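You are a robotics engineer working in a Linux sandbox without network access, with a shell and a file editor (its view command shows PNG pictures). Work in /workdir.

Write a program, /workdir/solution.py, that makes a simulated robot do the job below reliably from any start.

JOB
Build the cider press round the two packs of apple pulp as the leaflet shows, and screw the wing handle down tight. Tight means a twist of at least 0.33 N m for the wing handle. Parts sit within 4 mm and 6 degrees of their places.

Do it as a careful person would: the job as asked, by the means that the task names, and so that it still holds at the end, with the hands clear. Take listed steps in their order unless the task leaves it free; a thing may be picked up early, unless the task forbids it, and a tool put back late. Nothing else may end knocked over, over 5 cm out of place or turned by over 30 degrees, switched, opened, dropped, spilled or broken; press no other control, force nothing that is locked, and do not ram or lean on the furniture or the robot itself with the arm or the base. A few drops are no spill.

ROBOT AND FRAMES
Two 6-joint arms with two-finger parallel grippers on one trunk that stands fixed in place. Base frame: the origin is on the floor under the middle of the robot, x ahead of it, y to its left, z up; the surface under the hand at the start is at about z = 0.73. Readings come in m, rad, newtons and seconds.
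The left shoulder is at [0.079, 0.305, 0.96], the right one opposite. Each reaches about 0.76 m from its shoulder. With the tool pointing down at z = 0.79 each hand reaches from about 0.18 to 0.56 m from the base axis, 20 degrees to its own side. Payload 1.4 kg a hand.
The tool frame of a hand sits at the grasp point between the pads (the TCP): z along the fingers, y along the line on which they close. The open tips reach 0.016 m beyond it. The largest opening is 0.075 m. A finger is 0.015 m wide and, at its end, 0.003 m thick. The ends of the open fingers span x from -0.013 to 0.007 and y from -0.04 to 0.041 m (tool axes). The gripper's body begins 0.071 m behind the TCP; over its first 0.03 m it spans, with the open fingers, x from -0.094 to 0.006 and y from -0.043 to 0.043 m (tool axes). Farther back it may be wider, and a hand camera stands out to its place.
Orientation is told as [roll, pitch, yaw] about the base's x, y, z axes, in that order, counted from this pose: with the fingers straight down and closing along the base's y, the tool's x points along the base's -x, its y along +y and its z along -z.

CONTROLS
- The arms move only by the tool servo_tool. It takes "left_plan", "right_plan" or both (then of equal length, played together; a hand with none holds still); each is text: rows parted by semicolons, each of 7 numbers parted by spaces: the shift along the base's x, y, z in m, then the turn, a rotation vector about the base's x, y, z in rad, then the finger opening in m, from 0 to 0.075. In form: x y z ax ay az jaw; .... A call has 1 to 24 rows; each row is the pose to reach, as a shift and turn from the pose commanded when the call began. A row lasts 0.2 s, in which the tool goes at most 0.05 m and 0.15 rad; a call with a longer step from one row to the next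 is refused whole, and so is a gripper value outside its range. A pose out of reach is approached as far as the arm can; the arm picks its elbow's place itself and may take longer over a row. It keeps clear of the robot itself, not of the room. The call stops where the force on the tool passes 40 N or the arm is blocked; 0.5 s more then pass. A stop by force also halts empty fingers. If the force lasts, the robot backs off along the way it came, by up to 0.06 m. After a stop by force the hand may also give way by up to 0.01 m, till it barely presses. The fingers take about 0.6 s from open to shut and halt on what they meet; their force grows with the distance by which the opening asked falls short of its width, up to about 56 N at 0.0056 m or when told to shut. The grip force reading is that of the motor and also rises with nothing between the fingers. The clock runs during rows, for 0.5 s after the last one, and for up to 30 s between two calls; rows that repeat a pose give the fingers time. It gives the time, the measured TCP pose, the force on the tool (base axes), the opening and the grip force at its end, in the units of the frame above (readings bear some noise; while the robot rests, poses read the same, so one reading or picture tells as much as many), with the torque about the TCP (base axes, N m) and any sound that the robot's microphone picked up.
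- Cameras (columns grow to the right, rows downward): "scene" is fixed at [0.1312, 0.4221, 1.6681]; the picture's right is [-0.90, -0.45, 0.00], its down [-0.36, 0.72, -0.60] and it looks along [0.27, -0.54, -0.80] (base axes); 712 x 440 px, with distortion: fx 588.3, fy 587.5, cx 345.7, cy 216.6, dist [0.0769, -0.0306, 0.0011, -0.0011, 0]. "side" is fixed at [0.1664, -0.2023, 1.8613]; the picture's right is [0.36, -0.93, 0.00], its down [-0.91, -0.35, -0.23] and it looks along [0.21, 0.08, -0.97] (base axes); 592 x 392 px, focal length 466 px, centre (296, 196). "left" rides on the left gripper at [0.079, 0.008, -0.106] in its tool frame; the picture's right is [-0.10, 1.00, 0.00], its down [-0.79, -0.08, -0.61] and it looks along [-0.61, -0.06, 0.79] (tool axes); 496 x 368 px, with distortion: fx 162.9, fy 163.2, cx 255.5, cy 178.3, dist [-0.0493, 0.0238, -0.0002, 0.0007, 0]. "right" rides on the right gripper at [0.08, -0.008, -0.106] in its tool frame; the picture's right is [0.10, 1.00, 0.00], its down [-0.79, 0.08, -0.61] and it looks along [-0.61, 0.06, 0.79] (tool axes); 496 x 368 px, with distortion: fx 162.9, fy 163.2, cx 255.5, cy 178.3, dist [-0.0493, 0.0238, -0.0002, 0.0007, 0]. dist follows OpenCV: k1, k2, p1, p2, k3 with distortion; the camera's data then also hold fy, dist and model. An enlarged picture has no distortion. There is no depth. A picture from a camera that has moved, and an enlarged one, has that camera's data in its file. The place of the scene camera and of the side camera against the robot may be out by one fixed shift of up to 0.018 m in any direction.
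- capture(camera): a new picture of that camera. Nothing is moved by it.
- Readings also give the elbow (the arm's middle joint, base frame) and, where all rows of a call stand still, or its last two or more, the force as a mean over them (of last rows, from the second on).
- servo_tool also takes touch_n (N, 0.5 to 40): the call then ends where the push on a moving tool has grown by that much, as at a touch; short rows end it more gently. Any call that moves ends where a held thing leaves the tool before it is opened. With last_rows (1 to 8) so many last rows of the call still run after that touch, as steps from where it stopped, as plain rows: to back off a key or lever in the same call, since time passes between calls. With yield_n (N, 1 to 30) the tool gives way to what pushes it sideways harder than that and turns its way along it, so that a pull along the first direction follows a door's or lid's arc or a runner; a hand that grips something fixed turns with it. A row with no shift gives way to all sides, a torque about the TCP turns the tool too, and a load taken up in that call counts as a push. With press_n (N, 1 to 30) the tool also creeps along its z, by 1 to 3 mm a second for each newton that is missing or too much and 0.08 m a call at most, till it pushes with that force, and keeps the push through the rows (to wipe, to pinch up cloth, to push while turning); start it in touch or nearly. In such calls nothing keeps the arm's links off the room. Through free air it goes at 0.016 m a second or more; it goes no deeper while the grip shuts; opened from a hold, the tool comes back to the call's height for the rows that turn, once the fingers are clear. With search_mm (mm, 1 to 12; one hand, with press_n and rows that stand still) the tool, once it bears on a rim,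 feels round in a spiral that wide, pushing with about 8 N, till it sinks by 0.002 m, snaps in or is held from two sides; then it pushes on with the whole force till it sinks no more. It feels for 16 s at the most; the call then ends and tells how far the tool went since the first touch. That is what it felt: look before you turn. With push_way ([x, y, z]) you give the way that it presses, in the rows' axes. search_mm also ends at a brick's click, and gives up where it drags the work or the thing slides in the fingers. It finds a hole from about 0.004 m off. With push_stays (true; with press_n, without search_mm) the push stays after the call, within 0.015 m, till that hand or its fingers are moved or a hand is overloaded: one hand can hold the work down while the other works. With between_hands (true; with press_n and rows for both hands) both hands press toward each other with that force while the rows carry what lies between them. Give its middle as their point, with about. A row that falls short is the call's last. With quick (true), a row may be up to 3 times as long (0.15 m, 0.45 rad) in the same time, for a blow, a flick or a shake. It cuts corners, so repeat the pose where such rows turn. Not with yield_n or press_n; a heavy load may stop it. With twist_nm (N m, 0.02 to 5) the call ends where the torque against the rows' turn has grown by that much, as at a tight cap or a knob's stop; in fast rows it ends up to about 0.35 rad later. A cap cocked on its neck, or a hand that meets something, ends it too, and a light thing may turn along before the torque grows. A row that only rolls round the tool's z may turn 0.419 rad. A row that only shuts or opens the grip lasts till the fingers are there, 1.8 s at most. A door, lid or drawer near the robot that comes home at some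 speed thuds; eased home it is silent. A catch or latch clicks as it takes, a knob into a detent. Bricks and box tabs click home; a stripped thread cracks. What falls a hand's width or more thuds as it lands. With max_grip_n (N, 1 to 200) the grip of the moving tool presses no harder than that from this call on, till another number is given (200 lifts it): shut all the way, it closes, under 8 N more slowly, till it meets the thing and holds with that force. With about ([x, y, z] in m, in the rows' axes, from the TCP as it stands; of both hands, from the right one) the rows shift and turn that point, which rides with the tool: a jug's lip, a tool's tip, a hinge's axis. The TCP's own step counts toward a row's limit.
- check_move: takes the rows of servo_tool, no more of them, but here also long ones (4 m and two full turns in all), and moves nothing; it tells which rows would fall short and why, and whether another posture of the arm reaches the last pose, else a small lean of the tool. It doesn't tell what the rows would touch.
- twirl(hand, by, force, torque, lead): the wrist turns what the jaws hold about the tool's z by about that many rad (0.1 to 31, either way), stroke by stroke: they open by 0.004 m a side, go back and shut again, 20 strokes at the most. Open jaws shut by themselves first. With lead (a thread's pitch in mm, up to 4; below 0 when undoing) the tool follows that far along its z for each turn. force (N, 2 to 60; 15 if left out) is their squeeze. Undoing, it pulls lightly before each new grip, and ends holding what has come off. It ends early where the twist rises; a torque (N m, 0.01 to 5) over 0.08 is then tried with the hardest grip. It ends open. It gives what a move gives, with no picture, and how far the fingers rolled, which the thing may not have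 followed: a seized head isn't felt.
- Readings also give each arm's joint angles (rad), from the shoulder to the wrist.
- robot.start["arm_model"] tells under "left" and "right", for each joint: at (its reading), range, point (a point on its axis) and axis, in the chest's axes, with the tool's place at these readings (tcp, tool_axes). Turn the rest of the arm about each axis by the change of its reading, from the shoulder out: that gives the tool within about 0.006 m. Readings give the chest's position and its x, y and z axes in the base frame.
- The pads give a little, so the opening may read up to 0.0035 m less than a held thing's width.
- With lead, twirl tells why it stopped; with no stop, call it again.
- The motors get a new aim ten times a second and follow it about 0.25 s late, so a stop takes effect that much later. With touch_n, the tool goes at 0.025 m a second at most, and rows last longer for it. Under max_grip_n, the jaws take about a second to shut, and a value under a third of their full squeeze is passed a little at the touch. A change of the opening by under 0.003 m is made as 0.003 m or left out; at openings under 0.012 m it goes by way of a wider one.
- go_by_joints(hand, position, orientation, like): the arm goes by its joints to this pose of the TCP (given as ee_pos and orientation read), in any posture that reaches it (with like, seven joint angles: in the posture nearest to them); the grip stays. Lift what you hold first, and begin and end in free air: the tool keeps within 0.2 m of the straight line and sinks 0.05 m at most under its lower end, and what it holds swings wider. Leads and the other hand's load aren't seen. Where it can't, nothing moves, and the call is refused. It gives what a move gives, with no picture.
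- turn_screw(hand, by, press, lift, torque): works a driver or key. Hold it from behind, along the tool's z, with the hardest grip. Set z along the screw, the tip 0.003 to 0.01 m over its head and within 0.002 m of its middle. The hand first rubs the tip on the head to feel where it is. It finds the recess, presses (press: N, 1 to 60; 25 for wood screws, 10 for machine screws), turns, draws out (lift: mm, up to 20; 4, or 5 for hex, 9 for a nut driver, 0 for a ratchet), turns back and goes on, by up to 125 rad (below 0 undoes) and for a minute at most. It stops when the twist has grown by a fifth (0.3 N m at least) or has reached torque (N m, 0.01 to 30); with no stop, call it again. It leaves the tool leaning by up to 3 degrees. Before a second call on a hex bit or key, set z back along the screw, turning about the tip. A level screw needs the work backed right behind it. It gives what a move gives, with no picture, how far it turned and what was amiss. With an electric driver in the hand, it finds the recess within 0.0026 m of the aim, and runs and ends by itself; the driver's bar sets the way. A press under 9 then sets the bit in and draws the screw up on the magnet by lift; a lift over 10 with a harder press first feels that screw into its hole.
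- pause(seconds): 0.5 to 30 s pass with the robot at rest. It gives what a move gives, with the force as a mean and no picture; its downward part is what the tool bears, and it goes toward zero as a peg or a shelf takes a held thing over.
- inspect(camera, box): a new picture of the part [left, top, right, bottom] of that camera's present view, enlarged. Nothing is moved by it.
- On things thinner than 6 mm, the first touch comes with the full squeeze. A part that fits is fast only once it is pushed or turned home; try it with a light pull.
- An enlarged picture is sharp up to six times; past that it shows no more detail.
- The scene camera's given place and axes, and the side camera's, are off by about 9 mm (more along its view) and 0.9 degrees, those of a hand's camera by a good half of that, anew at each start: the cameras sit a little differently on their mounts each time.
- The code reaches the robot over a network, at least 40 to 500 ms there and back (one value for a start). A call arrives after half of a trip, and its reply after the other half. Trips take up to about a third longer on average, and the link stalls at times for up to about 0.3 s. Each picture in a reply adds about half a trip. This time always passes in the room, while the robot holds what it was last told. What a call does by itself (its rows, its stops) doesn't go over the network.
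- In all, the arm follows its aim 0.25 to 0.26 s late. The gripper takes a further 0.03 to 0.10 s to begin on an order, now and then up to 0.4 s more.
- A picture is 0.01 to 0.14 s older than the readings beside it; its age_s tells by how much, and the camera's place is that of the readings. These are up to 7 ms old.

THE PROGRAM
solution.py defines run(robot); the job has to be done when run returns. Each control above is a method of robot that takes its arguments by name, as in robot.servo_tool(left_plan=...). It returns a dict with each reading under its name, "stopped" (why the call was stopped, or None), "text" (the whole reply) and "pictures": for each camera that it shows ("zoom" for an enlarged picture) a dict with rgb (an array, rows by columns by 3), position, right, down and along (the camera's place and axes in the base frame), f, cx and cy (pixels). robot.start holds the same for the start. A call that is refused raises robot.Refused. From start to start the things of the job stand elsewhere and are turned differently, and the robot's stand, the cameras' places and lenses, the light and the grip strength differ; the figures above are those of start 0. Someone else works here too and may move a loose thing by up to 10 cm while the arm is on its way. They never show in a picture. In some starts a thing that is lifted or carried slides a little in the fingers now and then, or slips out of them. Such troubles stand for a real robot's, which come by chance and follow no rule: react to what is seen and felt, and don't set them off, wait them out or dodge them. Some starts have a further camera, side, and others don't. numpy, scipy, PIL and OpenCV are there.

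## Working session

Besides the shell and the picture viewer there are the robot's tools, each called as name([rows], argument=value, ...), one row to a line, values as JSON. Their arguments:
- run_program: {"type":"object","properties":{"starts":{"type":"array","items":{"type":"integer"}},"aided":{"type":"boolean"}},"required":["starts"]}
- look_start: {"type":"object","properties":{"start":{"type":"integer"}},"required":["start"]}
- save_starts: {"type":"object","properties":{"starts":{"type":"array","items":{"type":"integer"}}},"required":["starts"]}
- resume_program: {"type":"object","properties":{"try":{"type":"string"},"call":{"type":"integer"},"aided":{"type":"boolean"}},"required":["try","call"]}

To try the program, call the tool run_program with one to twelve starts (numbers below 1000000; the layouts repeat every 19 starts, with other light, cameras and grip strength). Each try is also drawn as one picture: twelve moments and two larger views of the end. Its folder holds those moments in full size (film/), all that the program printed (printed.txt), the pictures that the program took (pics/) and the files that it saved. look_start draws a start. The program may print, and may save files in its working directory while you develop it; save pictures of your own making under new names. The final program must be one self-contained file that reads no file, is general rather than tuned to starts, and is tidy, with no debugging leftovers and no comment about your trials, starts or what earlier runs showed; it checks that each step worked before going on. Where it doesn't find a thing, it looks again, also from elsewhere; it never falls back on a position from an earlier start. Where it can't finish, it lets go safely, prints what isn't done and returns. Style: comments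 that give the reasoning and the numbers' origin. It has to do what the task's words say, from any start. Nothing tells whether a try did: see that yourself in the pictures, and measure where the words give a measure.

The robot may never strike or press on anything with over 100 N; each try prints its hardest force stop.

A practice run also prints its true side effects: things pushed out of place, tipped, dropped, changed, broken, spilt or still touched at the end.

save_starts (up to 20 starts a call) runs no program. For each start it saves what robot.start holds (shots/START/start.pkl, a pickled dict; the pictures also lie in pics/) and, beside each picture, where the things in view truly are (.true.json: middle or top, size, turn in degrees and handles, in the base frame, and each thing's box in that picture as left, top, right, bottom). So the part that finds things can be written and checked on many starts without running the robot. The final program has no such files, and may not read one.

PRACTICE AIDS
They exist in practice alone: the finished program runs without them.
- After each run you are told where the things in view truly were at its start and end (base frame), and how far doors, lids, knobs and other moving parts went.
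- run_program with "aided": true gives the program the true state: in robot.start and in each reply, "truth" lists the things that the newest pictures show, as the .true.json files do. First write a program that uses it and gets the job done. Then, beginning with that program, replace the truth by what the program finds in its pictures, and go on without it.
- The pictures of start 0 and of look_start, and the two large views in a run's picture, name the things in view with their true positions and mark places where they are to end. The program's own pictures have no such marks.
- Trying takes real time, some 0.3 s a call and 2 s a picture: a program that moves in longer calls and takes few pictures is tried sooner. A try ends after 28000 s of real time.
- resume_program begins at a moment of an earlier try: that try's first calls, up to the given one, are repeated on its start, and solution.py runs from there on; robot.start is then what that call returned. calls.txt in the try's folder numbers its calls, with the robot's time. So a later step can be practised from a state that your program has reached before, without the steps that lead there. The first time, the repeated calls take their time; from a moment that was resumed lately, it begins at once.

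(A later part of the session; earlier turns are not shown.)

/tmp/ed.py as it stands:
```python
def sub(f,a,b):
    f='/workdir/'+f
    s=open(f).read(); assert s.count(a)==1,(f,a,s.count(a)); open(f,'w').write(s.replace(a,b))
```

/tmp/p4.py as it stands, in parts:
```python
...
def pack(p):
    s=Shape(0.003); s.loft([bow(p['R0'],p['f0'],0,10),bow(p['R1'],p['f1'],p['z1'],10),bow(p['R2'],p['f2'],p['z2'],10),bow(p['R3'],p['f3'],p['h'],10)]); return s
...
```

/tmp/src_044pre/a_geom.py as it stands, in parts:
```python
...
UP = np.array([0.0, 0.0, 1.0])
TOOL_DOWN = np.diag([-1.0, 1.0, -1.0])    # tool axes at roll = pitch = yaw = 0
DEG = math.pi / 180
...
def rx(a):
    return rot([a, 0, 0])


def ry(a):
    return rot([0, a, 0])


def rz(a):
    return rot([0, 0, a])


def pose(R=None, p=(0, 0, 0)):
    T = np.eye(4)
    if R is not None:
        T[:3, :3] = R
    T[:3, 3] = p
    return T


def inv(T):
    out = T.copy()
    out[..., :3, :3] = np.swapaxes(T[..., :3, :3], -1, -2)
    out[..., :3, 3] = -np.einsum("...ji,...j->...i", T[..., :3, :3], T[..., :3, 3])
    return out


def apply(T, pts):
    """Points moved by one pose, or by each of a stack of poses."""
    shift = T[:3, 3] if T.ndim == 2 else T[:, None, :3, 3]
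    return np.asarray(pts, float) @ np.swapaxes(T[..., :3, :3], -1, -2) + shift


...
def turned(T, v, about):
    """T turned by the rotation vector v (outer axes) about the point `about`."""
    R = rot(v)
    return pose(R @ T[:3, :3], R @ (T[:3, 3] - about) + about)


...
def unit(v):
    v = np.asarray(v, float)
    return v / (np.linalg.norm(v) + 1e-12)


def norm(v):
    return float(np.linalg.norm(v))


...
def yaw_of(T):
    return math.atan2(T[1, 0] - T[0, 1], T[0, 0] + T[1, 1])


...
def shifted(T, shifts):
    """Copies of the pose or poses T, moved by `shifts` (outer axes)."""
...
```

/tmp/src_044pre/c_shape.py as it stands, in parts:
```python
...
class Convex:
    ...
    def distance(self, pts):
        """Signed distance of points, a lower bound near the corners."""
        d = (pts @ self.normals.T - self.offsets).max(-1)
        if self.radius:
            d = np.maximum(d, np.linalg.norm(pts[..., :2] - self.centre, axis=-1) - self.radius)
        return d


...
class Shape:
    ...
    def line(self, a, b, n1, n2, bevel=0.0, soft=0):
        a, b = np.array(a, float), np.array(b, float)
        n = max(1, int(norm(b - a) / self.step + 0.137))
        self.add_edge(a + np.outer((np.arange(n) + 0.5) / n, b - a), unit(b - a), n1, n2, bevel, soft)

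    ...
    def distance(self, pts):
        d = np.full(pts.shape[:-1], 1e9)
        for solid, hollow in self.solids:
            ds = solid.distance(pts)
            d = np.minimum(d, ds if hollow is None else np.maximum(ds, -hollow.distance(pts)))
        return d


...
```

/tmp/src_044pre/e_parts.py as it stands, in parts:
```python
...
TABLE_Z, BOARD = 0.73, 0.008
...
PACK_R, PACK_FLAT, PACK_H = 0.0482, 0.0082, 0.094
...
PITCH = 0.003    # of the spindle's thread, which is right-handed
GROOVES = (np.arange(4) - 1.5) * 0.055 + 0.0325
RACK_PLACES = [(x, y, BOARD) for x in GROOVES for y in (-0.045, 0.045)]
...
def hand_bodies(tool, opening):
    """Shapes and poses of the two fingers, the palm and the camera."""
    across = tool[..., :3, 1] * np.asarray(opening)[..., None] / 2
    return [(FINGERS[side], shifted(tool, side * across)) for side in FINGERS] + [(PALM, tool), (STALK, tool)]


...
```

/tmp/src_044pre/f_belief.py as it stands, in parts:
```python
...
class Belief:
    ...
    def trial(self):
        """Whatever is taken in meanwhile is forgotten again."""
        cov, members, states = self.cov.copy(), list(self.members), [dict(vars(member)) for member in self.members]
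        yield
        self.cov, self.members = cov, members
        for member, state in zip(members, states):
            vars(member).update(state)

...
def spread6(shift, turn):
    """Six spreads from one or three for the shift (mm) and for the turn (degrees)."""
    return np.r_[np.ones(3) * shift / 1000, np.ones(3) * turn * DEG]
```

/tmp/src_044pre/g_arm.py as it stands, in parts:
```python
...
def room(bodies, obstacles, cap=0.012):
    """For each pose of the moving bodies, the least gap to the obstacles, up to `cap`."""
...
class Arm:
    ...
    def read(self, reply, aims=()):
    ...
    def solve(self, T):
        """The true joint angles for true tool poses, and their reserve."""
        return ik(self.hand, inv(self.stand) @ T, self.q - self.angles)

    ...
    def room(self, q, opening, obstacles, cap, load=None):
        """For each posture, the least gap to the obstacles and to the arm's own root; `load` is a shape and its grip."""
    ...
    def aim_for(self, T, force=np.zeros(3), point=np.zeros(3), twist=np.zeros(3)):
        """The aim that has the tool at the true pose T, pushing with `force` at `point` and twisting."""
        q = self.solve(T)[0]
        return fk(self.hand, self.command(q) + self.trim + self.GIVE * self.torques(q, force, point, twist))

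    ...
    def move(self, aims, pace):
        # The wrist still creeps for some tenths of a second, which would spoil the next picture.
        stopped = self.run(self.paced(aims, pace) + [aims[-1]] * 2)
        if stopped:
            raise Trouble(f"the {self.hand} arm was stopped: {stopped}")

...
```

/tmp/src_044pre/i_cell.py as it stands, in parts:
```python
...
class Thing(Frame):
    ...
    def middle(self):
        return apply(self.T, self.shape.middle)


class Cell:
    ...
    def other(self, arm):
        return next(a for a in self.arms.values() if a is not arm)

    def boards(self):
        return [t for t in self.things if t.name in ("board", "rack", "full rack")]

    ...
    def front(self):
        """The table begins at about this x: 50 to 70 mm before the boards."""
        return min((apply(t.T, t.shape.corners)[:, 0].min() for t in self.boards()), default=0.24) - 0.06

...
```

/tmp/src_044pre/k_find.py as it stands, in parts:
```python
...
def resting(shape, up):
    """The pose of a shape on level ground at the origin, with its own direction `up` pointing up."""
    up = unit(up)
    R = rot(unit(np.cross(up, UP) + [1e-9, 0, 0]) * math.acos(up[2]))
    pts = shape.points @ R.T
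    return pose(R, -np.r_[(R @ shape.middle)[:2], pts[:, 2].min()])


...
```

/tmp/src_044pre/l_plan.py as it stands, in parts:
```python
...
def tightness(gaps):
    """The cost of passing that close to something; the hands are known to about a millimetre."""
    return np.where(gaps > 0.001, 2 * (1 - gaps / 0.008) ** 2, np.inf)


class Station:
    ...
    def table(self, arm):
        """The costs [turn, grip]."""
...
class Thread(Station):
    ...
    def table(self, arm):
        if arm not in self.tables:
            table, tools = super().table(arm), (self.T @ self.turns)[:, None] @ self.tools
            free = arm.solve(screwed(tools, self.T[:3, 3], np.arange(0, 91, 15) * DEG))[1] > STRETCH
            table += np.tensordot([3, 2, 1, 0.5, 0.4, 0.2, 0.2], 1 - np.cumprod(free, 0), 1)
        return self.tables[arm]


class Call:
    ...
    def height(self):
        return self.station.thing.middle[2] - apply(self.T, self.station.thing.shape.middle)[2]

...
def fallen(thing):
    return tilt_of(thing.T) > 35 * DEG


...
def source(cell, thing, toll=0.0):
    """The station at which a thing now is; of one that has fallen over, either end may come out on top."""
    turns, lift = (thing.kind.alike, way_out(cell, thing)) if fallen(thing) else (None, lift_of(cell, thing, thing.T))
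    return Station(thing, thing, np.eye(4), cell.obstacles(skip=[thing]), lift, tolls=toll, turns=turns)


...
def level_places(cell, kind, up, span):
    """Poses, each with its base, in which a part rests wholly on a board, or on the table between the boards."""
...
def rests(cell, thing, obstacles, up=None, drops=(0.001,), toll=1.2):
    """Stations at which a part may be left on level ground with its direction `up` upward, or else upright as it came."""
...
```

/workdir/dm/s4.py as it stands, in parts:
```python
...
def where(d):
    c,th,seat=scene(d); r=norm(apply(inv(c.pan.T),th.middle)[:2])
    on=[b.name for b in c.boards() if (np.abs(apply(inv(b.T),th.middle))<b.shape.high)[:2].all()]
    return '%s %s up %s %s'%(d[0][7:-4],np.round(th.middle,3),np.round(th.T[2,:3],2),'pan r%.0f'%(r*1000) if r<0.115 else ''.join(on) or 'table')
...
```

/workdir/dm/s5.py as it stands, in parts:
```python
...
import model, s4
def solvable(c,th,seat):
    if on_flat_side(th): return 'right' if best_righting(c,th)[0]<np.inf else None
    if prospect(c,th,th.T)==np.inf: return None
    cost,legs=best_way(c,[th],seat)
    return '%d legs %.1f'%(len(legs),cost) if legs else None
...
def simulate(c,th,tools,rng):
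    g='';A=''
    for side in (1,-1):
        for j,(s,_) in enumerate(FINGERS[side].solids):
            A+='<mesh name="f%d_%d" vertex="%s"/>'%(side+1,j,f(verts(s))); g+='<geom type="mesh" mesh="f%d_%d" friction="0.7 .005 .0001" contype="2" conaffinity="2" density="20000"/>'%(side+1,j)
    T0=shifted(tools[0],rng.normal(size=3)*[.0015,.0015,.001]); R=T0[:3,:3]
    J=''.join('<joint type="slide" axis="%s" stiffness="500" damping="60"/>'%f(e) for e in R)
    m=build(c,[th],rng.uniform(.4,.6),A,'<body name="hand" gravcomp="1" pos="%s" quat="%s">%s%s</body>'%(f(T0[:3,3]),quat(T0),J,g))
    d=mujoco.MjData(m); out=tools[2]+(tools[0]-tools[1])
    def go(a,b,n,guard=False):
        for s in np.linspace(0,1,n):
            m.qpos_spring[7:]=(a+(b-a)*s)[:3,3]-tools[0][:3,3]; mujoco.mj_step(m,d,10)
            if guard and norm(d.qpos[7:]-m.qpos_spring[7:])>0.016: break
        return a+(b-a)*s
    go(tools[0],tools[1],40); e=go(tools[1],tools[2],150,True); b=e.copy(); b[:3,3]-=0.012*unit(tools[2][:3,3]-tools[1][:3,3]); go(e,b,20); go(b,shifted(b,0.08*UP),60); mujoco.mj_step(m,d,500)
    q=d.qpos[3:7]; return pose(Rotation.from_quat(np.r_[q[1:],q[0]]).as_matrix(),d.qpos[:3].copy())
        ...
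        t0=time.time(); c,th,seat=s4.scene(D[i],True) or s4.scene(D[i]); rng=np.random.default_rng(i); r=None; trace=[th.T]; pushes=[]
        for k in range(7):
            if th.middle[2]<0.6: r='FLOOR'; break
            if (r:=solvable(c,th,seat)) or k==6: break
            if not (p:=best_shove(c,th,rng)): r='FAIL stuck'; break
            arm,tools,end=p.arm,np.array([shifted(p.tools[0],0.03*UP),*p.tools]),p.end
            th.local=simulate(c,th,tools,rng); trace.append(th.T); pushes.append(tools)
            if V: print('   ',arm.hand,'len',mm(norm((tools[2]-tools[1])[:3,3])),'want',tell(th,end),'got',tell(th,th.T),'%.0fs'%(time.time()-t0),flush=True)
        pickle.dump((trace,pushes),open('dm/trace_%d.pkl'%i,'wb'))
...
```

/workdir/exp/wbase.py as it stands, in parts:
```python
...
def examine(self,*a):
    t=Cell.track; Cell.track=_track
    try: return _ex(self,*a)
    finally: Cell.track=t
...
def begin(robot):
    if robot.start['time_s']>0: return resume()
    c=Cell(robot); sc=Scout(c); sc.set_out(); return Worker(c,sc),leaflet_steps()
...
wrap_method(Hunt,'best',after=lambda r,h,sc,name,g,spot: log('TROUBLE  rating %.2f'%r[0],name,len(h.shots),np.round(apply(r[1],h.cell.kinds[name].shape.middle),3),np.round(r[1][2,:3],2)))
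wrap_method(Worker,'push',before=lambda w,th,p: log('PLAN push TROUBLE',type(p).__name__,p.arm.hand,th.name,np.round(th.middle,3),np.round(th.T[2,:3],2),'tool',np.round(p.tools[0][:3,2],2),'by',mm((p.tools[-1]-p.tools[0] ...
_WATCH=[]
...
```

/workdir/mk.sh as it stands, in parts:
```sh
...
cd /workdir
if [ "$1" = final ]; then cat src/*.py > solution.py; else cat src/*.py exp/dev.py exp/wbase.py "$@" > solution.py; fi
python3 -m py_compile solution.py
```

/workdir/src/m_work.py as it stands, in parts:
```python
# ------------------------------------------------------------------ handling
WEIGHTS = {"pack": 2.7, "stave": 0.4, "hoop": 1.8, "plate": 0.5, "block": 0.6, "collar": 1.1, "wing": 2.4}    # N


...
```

View /tmp/top.png

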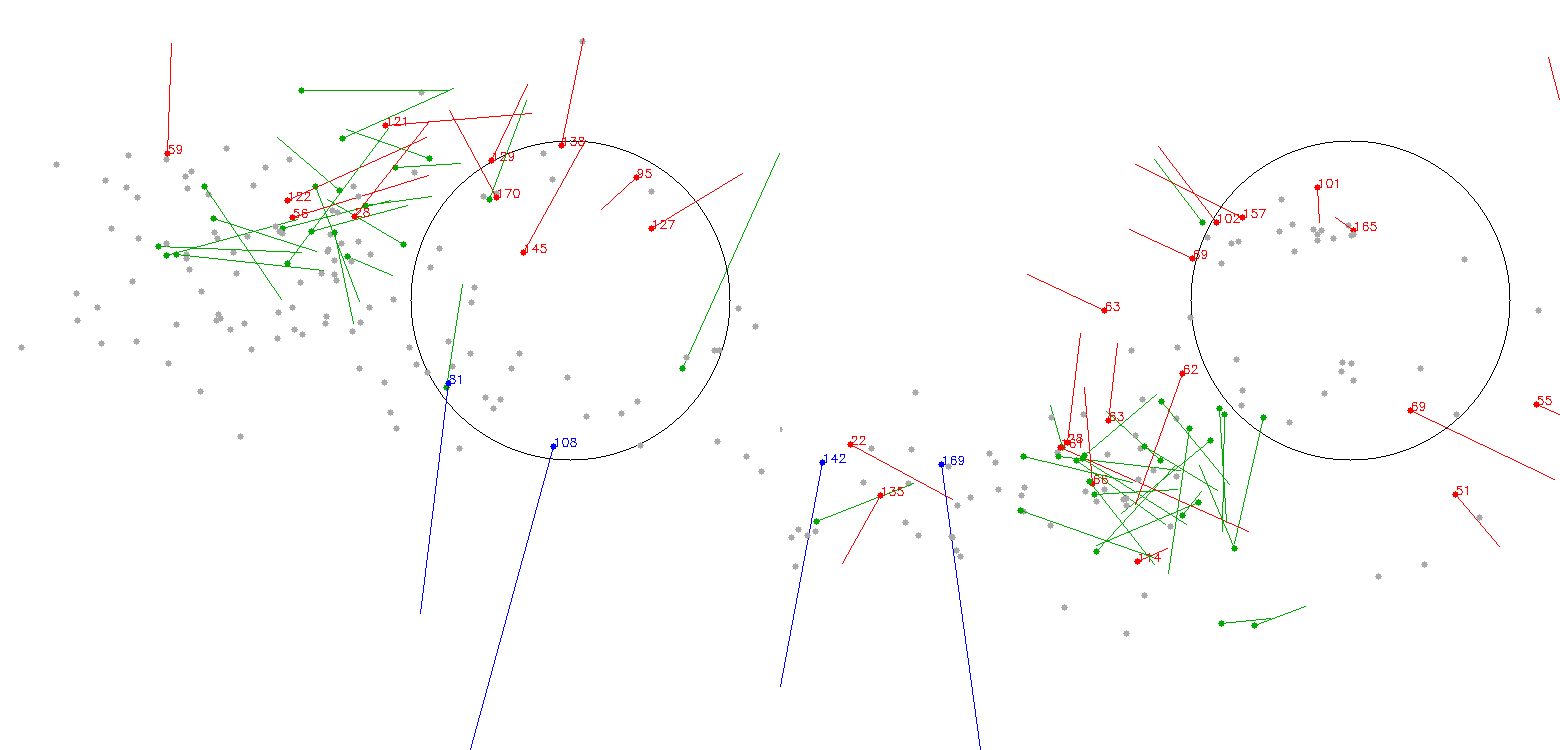

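```bash
cd /workdir && cat > src/l_tip.py <<'EOF'


# ------------------------------------------------------- a pack that lies down
def lies_down(thing):
    return thing.name == "pack" and abs(thing.T[2, 0]) > 0.8


def on_flat_side(thing):
    return lies_down(thing) and thing.T[2, 0] > 0


class Righting:
    """A way to stand up a pack that lies down: it is too wide to grip from above, and may leave no room for a finger under it.

    The shut fingers bear on one end. A first push takes the pack up to a board's edge and swings it round
    the corner that touches, till it is square to the edge. A second one tips it over the edge onto the board.
    `edge` is a frame on the board's upper edge with x pointing inward; `end` is the pack's z at the end that leads.
    """

    HEIGHT = 0.028    # of the fingertip over the table; the higher, the less it relies on friction
    # N toward the pivot, which gives the friction (a board slides at about 4), and along the way (half the weight).
    PRESS, DRAG = 3.5, 1.5
    DOUBT = spread6(3, 3)

    def __init__(self, pack, edge, end):
        self.edge, self.arm, self.tools, self.tip = edge, None, None, None
        # In the pack's frame: what is up, the middle of its underside, and half its width at the board's height.
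        up = unit(pack.T[2, :3] * [1, 1, 0])
        under, half = ([PACK_FLAT, 0, 0], 0.045) if on_flat_side(pack) else (-PACK_R * up, 0.022)
        self.spot = under + self.HEIGHT * up + (PACK_H - end) * UP
        self.heading = pack.T[:3, 2] * (1 if end else -1)
        ahead, aside, _ = self.heading @ edge[:3, :3]
        self.skew = math.atan2(aside, ahead)
        nose = under + BOARD * up + end * UP
        corners = apply(pack.T, nose + np.outer([half, -half], np.cross(UP, up)))
        depths = apply(inv(edge), corners)[:, 0]
        self.run = -depths.max() / max(ahead, 0.1)
        corner = corners[depths.argmax()] + self.run * self.heading
        up_to = shifted(pack.T, np.outer(np.linspace(0, 1, 4), self.run * self.heading))
        round_to = [turned(up_to[-1], -a * UP, corner) for a in np.linspace(0, self.skew, 7)]
        over = [turned(round_to[-1], a * DEG * edge[:3, 1], edge[:3, 3]) for a in range(0, 91, 6)]
        self.course = np.array([*up_to, *round_to, *over])
        self.square = abs(self.skew) < 4 * DEG and self.run < 0.005
        # The pack's poses in the push that is due, and the point about which it turns.
        self.poses = self.course[11:] if self.square else self.course[:11]
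        self.pivot, self.end = apply(over[0], nose) if self.square else corner, self.poses[-1]

    def by(self, arm, R):
        """This push as given by an arm with its tool turned as R; `tools` are its poses before, all through and after it."""
        way = copy.copy(self)
        way.arm, way.tip = arm, np.r_[np.clip(4 * self.heading @ R, -1, 1)[:2] * [0.005, 0.003], 0.016]
        tools = shifted(pose(R, -R @ way.tip), apply(self.poses, self.spot[None])[:, 0])
        outward = (self.poses[[0, -1], :3, 2]) * (1 if self.spot[2] else -1)
        way.tools = np.array([shifted(tools[0], 0.012 * outward[0]), *tools, shifted(tools[-1], 0.02 * outward[1])])
        return way

    def give(self):
        """Push step by step, so that the force has time to build up."""
        arm, tip, tools = self.arm, self.tip, self.tools[1:-1]
        spots, extra, sink = apply(tools, tip[None])[:, 0], 0.0, 0.0
        # Once the pack is over its pivot, its weight no longer holds it back.
        drags = self.DRAG * np.cos(np.linspace(0, math.pi / 2, len(spots)) * self.square)
        for tool, spot, along, drag in zip(tools, spots, map(unit, np.gradient(spots, axis=0)), drags):
            inward = unit(self.pivot - spot)
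            # Bearing down more steeply it may press harder, but from about 8 N on the soft wrist would buckle.
            press = self.PRESS / max(norm(inward[:2]), 0.65) * inward
            for _ in range(3):
                arm.move([arm.aim_for(shifted(tool, sink * inward), press + (drag + extra) * along, tip)], 0.006)
                # The tip follows a pack that sinks, and pushes harder on one that lags: about 25 mm take a newton.
                miss = (apply(arm.T, tip) - spot) * self.square
                sink, extra = np.clip(miss @ inward, -0.006, 0.008), np.clip(extra - 40 * miss @ along, -1, 1.5)
                if miss @ along > -0.005:
                    break
        arm.line(self.tools[-1], 0.008)


def best_righting(cell, pack):
    """The cost of the best way to stand a pack up at any edge of a board, and that way; None if there is none."""
    obstacles, choices = cell.obstacles(skip=[pack]), []
    level = lies_down(pack) and abs(pack.T[2, 2]) < 0.07 and pack.middle[2] < TABLE_Z + 0.025
    for board, side, end in itertools.product(cell.boards() * level, range(4), (0, PACK_H)):
        facing = rz(side * math.pi / 2)
        half_depth, half_length, _ = np.abs(board.shape.high @ facing)
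        edge = board.T @ pose(facing, facing @ [-half_depth, 0, BOARD])
        if not -0.16 < apply(inv(edge), pack.middle)[0] < 0 or pack.T[:3, 2] @ edge[:3, 0] * (1 if end else -1) < 0.5:
            continue
        way = Righting(pack, edge, end)
        along = apply(inv(edge) @ way.course[-1], pack.shape.middle)[1]
        if (not -0.015 < way.run < 0.1 or abs(along) > half_length - 0.015
                or room([(pack.shape, shifted(way.course, 0.01 * UP))], obstacles, 0.002).min() < -0.003):
            continue
        for arm, lean, aside, roll in itertools.product(cell.arms.values(), (0, 12, 25, 40), (0, -15, 15, -30, 30), range(0, 360, 15)):
            R = rz(yaw_of(edge) + way.skew / 2) @ ry(-lean * DEG) @ rx(aside * DEG) @ rz(roll * DEG) @ TOOL_DOWN
            tools = (push := way.by(arm, R)).tools
            q, reserve = arm.solve(np.vstack([tools, shifted(tools[:1], 0.03 * UP)]))
            if reserve.min() > 0.1 and room(hand_bodies(tools[1:2], np.zeros(1)), [(pack.shape, pack.T)], 0.002)[0] > -0.002:
                cost = tightness(arm.room(q[::2], 0, obstacles, 0.008).min()) + 2 * max(0, 1 - reserve.min() / 0.5) ** 2
                choices.append((cost + abs(way.skew) + 20 * way.run + (abs(aside) + abs(lean - 25)) / 150, push))
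    return min([(np.inf, None)] + choices, key=lambda choice: choice[0])
EOF
cat > src/l_unstick.py <<'EOF'


# ------------------------------------------------ a part that no grip reaches
SHOVE_STEP, SHOVE_STEPS = 0.015, 8
SHOVE_TURNS = np.array([pose(rz(way * DEG) @ ry(-lean * DEG) @ rz(roll * DEG) @ TOOL_DOWN) for lean in (0, 18, 32, 45)
                        for way in range(0, 360, 30 if lean else 360) for roll in range(0, 360, 30)])
FINGERTIP = np.array([[x, y, 0.016] for x in (-0.006, 0.005) for y in (-0.003, 0.003)])    # corners of the shut fingers' end


class Shove:
    """A level push with the shut fingertips, or a drag with them pressing on top, from the first of the tool's poses to the other.

    `end` is the part's likely pose after it.
    """

    DOUBT = spread6(8, 12)

    def __init__(self, arm, tools, end, weight, press):
        self.arm, self.tools, self.end, self.weight, self.press = arm, tools, end, weight, press

    def give(self):
        """Go in short steps, but not on if the part jams: 15 mm of lag make 3 N, and a board would slide at about 4."""
        arm, tip, (start, goal) = self.arm, FINGERTIP.mean(0), self.tools
        start = shifted(start, -0.004 * UP * (self.press > 0))
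        way = (goal - start)[:3, 3]
        for share in np.linspace(0, 1, 2 + int(norm(way) / 0.022)):
            # The ground's friction is about half of what it bears.
            force = 0.5 * (self.weight + self.press) * unit(way) * (share > 0) - self.press * UP
            arm.move([arm.aim_for(T := shifted(start, share * way), force, tip)], 0.008)
            if (T - arm.T)[:3, 3] @ unit(way) > 0.015:
                break
        for shift in (0.005 * (UP if self.press else -unit(way)), 0.03 * UP):
            arm.line(shifted(arm.T, shift), 0.008)


def ground_under(cell, pts):
    """The height of the table or board under each of the points."""
    heights = np.full(len(pts), TABLE_Z)
    for board in cell.boards():
        heights[(np.abs(apply(inv(board.T), pts)) < board.shape.high)[:, :2].all(1)] = board.T[2, 3] + BOARD
    return heights


def outlets(cell, thing):
    """For each arm and grip, the least cost of setting a part down upright with it, anywhere."""
    stations, costs = rests(cell, thing, cell.obstacles(skip=[thing]), toll=0), {}
    for arm in cell.arms.values():
        for station in stations:
            station.examine(arm)
        costs[arm] = np.min([station.costs(arm) for station in stations] or [np.inf], 0)
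    return costs


def prospect(cell, thing, T, onward):
    """What it would cost to stand a part upright that lay at the pose T; infinite if no hand could."""
    with cell.belief.trial():
        thing.parent, thing.local = None, T
        cost = best_righting(cell, thing)[0]
        if on_flat_side(thing) or cost < 1:
            return cost
        station = source(cell, thing)
        for arm in cell.arms.values():
            station.table(arm)[:] += onward[arm]
            station.examine(arm)
        return min(cost, *(station.costs(arm).min() / 2 for arm in cell.arms.values()))


def apart(kind, poses, T):
    """How far a part's corners are, at each of the poses, from where they are at the pose T."""
    corners = apply(poses, kind.shape.corners)
    return np.min([np.sqrt(((corners - other) ** 2).sum(2).mean(1)) for other in apply(T @ kind.alike, kind.shape.corners)], 0)


def havens(cell, thing, up, obstacles, onward):
    """A few of the nearest poses on level ground, no higher than the part is now, from which it could be stood upright."""
    poses = np.vstack([poses for _, poses in level_places(cell, thing.kind, up, 360)])
    poses = poses[apply(poses, thing.shape.corners)[..., 2].min(1) < apply(thing.T, thing.shape.points)[:, 2].min() + 0.004]
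    poses = poses[np.argsort(apart(thing.kind, poses, thing.T))][:9000]
    poses, found = poses[room([(thing.shape, shifted(poses, 0.012 * UP))], obstacles, 0.005) >= 0.005], []
    for _ in range(1500 if on_flat_side(thing) else 300):
        if len(found) == 6 or not len(poses):
            break
        if prospect(cell, thing, poses[0], onward) < 2.5:
            found.append(poses[0])
        poses = poses[apart(thing.kind, poses, poses[0]) > 0.022]
    return found


def shoves(thing, rng, count=500):
    """Shoves drawn at random: where the fingertip bears, whether on top, its way, and the part's turn after each step."""
    shape, T = thing.shape, thing.T
    pts = rng.uniform(shape.low - 0.004, shape.high + 0.004, (20000, 3))
    normals = np.stack([shape.distance(pts + e) - shape.distance(pts - e) for e in 1e-5 * np.eye(3)], 1) / 2e-5
    spots, inward = pts - shape.distance(pts)[:, None] * normals, -normals @ T[:3, :3].T
    # Near an edge or on a slope the tip would slide off. Only a stave that lies flat can't be tipped over by a drag.
    rim, on_top = min(0.008, 0.35 * (shape.high - shape.low).min()), (inward[:, 2] < -0.98) & (thing.name == "stave") & (abs(T[2, 0]) > 0.98)
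    firm = (shape.distance(spots - rim * normals) < 0.0005 - rim) & ((np.abs(inward[:, 2]) < 0.6) | on_top)
    firm &= ~on_top | (np.abs(spots - shape.middle) < shape.high - shape.middle - 0.01)[:, 1:].all(1)
    spots, on_top, facing = (values[firm][:count] for values in (apply(T, spots), on_top, np.angle(inward @ [1, 1j, 0])))
    ways = np.exp(1j * (facing + rng.uniform(-1, 1, len(spots)) * np.where(on_top, 180, 30) * DEG))
    # With the ground's friction spread evenly under it, a part swings round the tip as a free body would.
    levers, turns = (spots - thing.middle) @ [1, 1j, 0], np.zeros((len(spots), SHOVE_STEPS + 1))
    inertia = 0.5 * (np.abs((apply(T, shape.points) - thing.middle) @ [1, 1j, 0]) ** 2).mean() + np.abs(levers) ** 2
    # A tip that presses on top holds it back by its own friction.
    inertia *= np.where(on_top, 2, 1)
    for k in range(SHOVE_STEPS):
        turns[:, k + 1] = turns[:, k] + SHOVE_STEP * (ways / (levers * np.exp(1j * turns[:, k])) * np.abs(levers) ** 2).imag / inertia
    # Beyond 45 degrees from a side's normal the tip slips, and the rest is unknown.
    turns[(np.abs(np.angle(np.exp(1j * (facing[:, None] + turns)) / ways[:, None])) > 45 * DEG) & ~on_top[:, None]] = np.nan
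    return spots, on_top, np.c_[ways.real, ways.imag, np.zeros(len(ways))], turns


def shove_tools(cell, thing, spot, on_top, way, length, obstacles):
    """The best arm for a shove, and its tool's poses at the start and at the end; None if none can give it."""
    tips = FINGERTIP @ SHOVE_TURNS[:, :3, :3].transpose(0, 2, 1)
    # The fingertips' lowest corner keeps level with the spot; at a side, their foremost one goes through it.
    touch = shifted(SHOVE_TURNS, spot - tips.mean(1) - way * np.ptp(tips @ way, axis=1)[:, None] / 2 * (not on_top))
    touch[:, 2, 3] = spot[2] - tips[..., 2].min(1)
    before = 0.004 * UP if on_top else -0.014 * way
    tools = shifted(touch[:, None], [before + 0.03 * UP, before, length / 2 * way, length * way])
    choices = []
    for arm in cell.arms.values():
        q, reserve = arm.solve(tools)
        costs = 2 * np.maximum(1 - reserve.min(1) / 0.4, 0) ** 2 + 1 + touch[:, 2, 2]
        rows = np.nonzero((reserve.min(1) > 0.1) & (np.ptp(q, axis=1).max(1) < 1))[0]
        if len(rows):
            rows = rows[room(hand_bodies(tools[rows, 1], np.zeros(len(rows))), [(thing.shape, thing.T)], 0.004) > 0.003]
            rows = rows[np.argsort(costs[rows])[:60]]
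        if len(rows):
            gaps = arm.room(q[rows].reshape(-1, 6), 0, obstacles, 0.008).reshape(len(rows), -1).min(1)
            choices += [(cost, arm, tools[k][[1, 3]]) for k, cost in zip(rows, costs[rows] + tightness(gaps))]
    cost, *best = min(choices, key=lambda choice: choice[0], default=[np.inf])
    return best if cost < np.inf else None


def best_shove(cell, thing, onward, rng):
    """The shove that brings a part nearest to where it could be taken; None if no hand can give it any."""
    shape, obstacles, up = thing.shape, cell.obstacles(skip=[thing]), thing.T[2, :3]
    up = np.sign(up) * (np.abs(up) == np.abs(up).max())
    spots, on_top, ways, turns = shoves(thing, rng)
    push, step = np.nonzero(np.cumprod(np.isfinite(turns), 1)[:, 1:])
    lengths = (step + 1) * SHOVE_STEP
    poses = np.array([turned(thing.T, a * UP, spot) for a, spot in zip(turns[push, step + 1], spots[push])]).reshape(-1, 4, 4)
    poses = shifted(poses, lengths[:, None] * ways[push])
    # The part must run into nothing, and keep off the table's edge.
    gaps = room([(shape, shifted(np.vstack([poses, thing.T[None]]), 0.003 * UP))], obstacles, 0.002)
    middles, free = apply(poses, shape.middle[None])[:, 0], np.zeros((len(spots), SHOVE_STEPS), bool)
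    free[push, step] = (gaps[:-1] > min(gaps[-1], 0) - 0.002) & (middles[:, 0] > min(cell.front() + 0.06, thing.middle[0]))
    # One that leans on something is likely to end up level.
    ends = np.array([pose(rz(yaw_of(T @ inv(resting(shape, up))))) for T in poses]).reshape(-1, 4, 4) @ resting(shape, up)
    ends = shifted(ends, np.c_[middles[:, :2], ground_under(cell, middles)])
    costs = np.min([apart(thing.kind, ends, T) for T in havens(cell, thing, up, obstacles, onward)] or [middles[:, 0]], 0)
    costs = np.where(np.cumprod(free, 1)[push, step], costs + 0.1 * lengths + 0.01 * on_top[push], np.inf)
    choices = []
    while len(choices) < 12 and costs.min(initial=np.inf) < np.inf:
        k = costs.argmin()
        spot, drag, way = spots[push[k]], on_top[push[k]], ways[push[k]]
        if hand := shove_tools(cell, thing, spot, drag, way, lengths[k], obstacles):
            cost = costs[k] + 0.01 * min(prospect(cell, thing, ends[k], onward), 4)
            choices.append((cost, Shove(*hand, ends[k], WEIGHTS[thing.name], 2.5 * drag)))
        # Much the same shoves needn't be tried.
        alike = (np.linalg.norm(spots - spot, axis=1) < 0.01) & (ways @ way > math.cos(15 * DEG)) & (on_top == drag)
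        costs[alike[push] & (step >= step[k] - bool(hand))] = np.inf
    return min(choices, key=lambda choice: choice[0], default=[None])[-1]


def best_push(cell, things, rng):
    """One of the things that lie where no grip reaches, and a push that helps it; None if there is none."""
    for thing in things:
        if push := best_righting(cell, thing)[1]:
            return thing, push
    for thing in things:
        onward = outlets(cell, thing)
        if (fallen(thing) or prospect(cell, thing, thing.T, onward) == np.inf) and (push := best_shove(cell, thing, onward, rng)):
            return thing, push
    return None
EOF
cat > /tmp/e1.py <<'EOF'
exec(open('/tmp/ed.py').read())
W='''WEIGHTS = {"pack": 2.7, "stave": 0.4, "hoop": 1.8, "plate": 0.5, "block": 0.6, "collar": 1.1, "wing": 2.4}    # N
'''
sub('src/m_work.py',W+'\n\n','')
sub('src/e_parts.py','GROOVES = ',W+'GROOVES = ')
sub('dm/s5.py','''def solvable(c,th,seat):
    if on_flat_side(th): return 'right' if best_righting(c,th)[0]<np.inf else None
    if prospect(c,th,th.T)==np.inf: return None
''','''def solvable(c,th,seat):
    if best_righting(c,th)[0]<np.inf: return 'right'
    if on_flat_side(th) or prospect(c,th,th.T,{a:0 for a in c.arms.values()})==np.inf: return None
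''')
sub('dm/s5.py','best_shove(c,th,rng)','best_shove(c,th,onward,rng)')
sub('dm/s5.py','''        for k in range(7):''','''        onward=outlets(c,th)
        for k in range(9):''')
sub('dm/s5.py','k==6','k==8')
sub('dm/s5.py','''            th.local=simulate(c,th,tools,rng)''','''            if p.press: tools[1,2,3]-=0.009; tools[2,2,3]-=0.005
            th.local=simulate(c,th,tools,rng)''')
sub('dm/s5.py','friction="0.7','friction="0.9')
sub('dm/s5.py',"arm.hand,'len'","arm.hand,p.press,'len'")
sub('exp/wbase.py',"type(p).__name__,","type(p).__name__,getattr(p,'press',None),getattr(p,'square',None),")
EOF
python3 /tmp/e1.py; sed -n 1,8p src/m_work.py; echo "042_start1 520" > resume.txt; cat > exp/t12.py <<'EOF'
def main(robot,s):
    w,steps=begin(robot); c=w.cell
    th=[t for t in c.things if t.name=='stave' and fallen(t)][0]; onward=outlets(c,th); rng=np.random.default_rng(0)
    global shoves
    _s=shoves
    def shoves(thing,rng):
        r=_s(thing,rng); return [v[r[1]] for v in r]
    for _ in range(2):
        th=w.push(th,best_shove(c,th,onward,rng))
EOF
./mk.sh exp/t12.py; export OMP_NUM_THREADS=1; ids=$(grep -hE 'FAIL|FLOOR' dm/sh_?.txt | awk '{print $1}'); (nohup python3 dm/s5.py new $ids > dm/sh2.txt 2>&1 &)
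```

```text
# ------------------------------------------------------------------ handling
def support(fits):
    """The share of good ones among the fits; one that saw little of the thing counts less."""
    return np.average([0] + [fit.good for fit in fits], weights=[0.1] + [min(fit.stretches, 20) for fit in fits])
```

resume_program(try="042_start1", call=520)

```text
start 1: the program ran to its end; ended at 1105 s after 58 calls; force stops 0; side effects: none; picture: runs/047_start1/film.png
truly, at the start (base frame, m): press pan middle [0.422, -0.007, 0.838], turned -80.0 degrees; oak stave middle [0.565, 0.328, 0.796], turned -91.0 degrees; oak stave middle [0.564, 0.238, 0.796], turned -91.0 degrees; oak stave middle [0.51, 0.328, 0.796], turned -91.0 degrees; oak stave middle [0.509, 0.238, 0.796], turned -91.0 degrees; oak stave middle [0.455, 0.329, 0.796], turned -91.0 degrees; oak stave middle [0.454, 0.239, 0.796], turned -91.0 degrees; oak stave middle [0.4, 0.329, 0.796], turned -91.0 degrees; oak stave middle [0.399, 0.239, 0.796], turned -91.0 degrees; pack of apple pulp middle [0.327, 0.394, 0.786], turned 158.0 degrees; half round plate middle [0.398, -0.256, 0.757], turned -87.0 degrees; pack of apple pulp middle [0.324, 0.204, 0.786], turned 127.0 degrees; half round plate middle [0.405, -0.368, 0.757], turned -87.0 degrees; basket hoop middle [0.513, -0.275, 0.759], turned -87.0 degrees; bridge block middle [0.537, -0.387, 0.751], turned -87.0 degrees; thrust collar middle [0.297, -0.377, 0.745], turned -26.0 degrees
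truly, at the end (base frame, m): press pan middle [0.422, -0.007, 0.838], turned -80.0 degrees; oak stave middle [0.629, 0.236, 0.735], turned -1.0 degrees; oak stave middle [0.486, 0.029, 0.817], turned -57.0 degrees; oak stave middle [0.383, -0.038, 0.817], turned 123.0 degrees; oak stave middle [0.495, -0.018, 0.817], turned -102.0 degrees; oak stave middle [0.401, 0.047, 0.817], turned 32.0 degrees; oak stave middle [0.421, -0.064, 0.817], turned -12.0 degrees; oak stave middle [0.447, 0.056, 0.817], turned 167.0 degrees; oak stave middle [0.467, -0.056, 0.817], turned -147.0 degrees; pack of apple pulp middle [0.406, -0.009, 0.807], turned 100.0 degrees; half round plate middle [0.398, -0.256, 0.757], turned -87.0 degrees; pack of apple pulp middle [0.463, 0.0, 0.807], turned -80.0 degrees; half round plate middle [0.405, -0.368, 0.757], turned -87.0 degrees; basket hoop middle [0.513, -0.275, 0.759], turned -87.0 degrees; bridge block middle [0.537, -0.387, 0.751], turned -87.0 degrees; thrust collar middle [0.297, -0.377, 0.745], turned -26.0 degrees
```

```bash
cd /workdir && cat dm/sh2.txt | tail -40; ps aux | grep -c s5.py; W=200 ./lg 047_start1 'TROUBLE|PLAN' | tail -20; wc -l src/*.py
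```

```text
55 76_345_stave [ 0.653 -0.203  0.736] up [1. 0. 0.] table | 2 legs 5.7 after 5 120s
62 76_379_stave [0.7   0.037 0.74 ] up [-1.   -0.02 -0.07] table | FAIL after 8 38s
Traceback (most recent call last):
  File "/workdir/dm/s5.py", line 35, in <module>
    if (r:=solvable(c,th,seat)) or k==8: break
           ~~~~~~~~^^^^^^^^^^^
  File "/workdir/dm/s5.py", line 6, in solvable
    if best_righting(c,th)[0]<np.inf: return 'right'
       ~~~~~~~~~~~~~^^^^^^
  File "/workdir/src/l_tip.py", line 81, in best_righting
    for board, side, end in itertools.product(cell.boards() * level, range(4), (0, PACK_H)):
                                              ~~~~~~~~~~~~~~^~~~~~~
TypeError: can't multiply sequence by non-int of type 'numpy.bool'
1
520 PLAN push TROUBLE Shove 2.5 None left stave [0.621 0.427 0.735] [-1.    0.01  0.01] tool [ 0.31  0.   -0.95] by [   6.2 -119.8   -4. ] want [0.628 0.308 0.736] [-0.33 -0.48 -2.92]
537 TROUBLE pushed to [0.628 0.312 0.736] [-1.   -0.02 -0.  ] off [-0.04 -1.25  0.58] 1027.8
537 PLAN push TROUBLE Shove 2.5 None left stave [0.628 0.312 0.736] [-1.   -0.02 -0.  ] tool [ 0.31  0.   -0.95] by [   4.6 -119.9   -4. ] want [0.626 0.194 0.736] [  0.17   1.24 -13.36]
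578 TROUBLE  rating 1.10 stave 5 [0.629 0.237 0.735] [-1.   -0.01  0.  ]
578 TROUBLE hunted stave moved [ 0.1  4.2 -6.5] to [0.629 0.237 0.735] up [-1.   -0.01  0.  ] t 1104.4
578 TROUBLE over: found anew moved [ 3.  42.7 -0.8] up [-1.   -0.01  0.  ]
578 TROUBLE pushed to [0.629 0.237 0.735] [-1.   -0.01  0.  ] off [ 0.06 -0.57 11.73] 1104.4
   122 src/a_geom.py
    80 src/b_kin.py
   207 src/c_shape.py
    88 src/d_view.py
   248 src/e_parts.py
   111 src/f_belief.py
   224 src/g_arm.py
   141 src/h_sight.py
   213 src/i_cell.py
   186 src/j_route.py
   316 src/k_find.py
   204 src/k_hunt.py
   333 src/l_plan.py
    99 src/l_tip.py
   176 src/l_unstick.py
   305 src/m_work.py
   162 src/n_wing.py
    34 src/z_job.py
  3249 total
```

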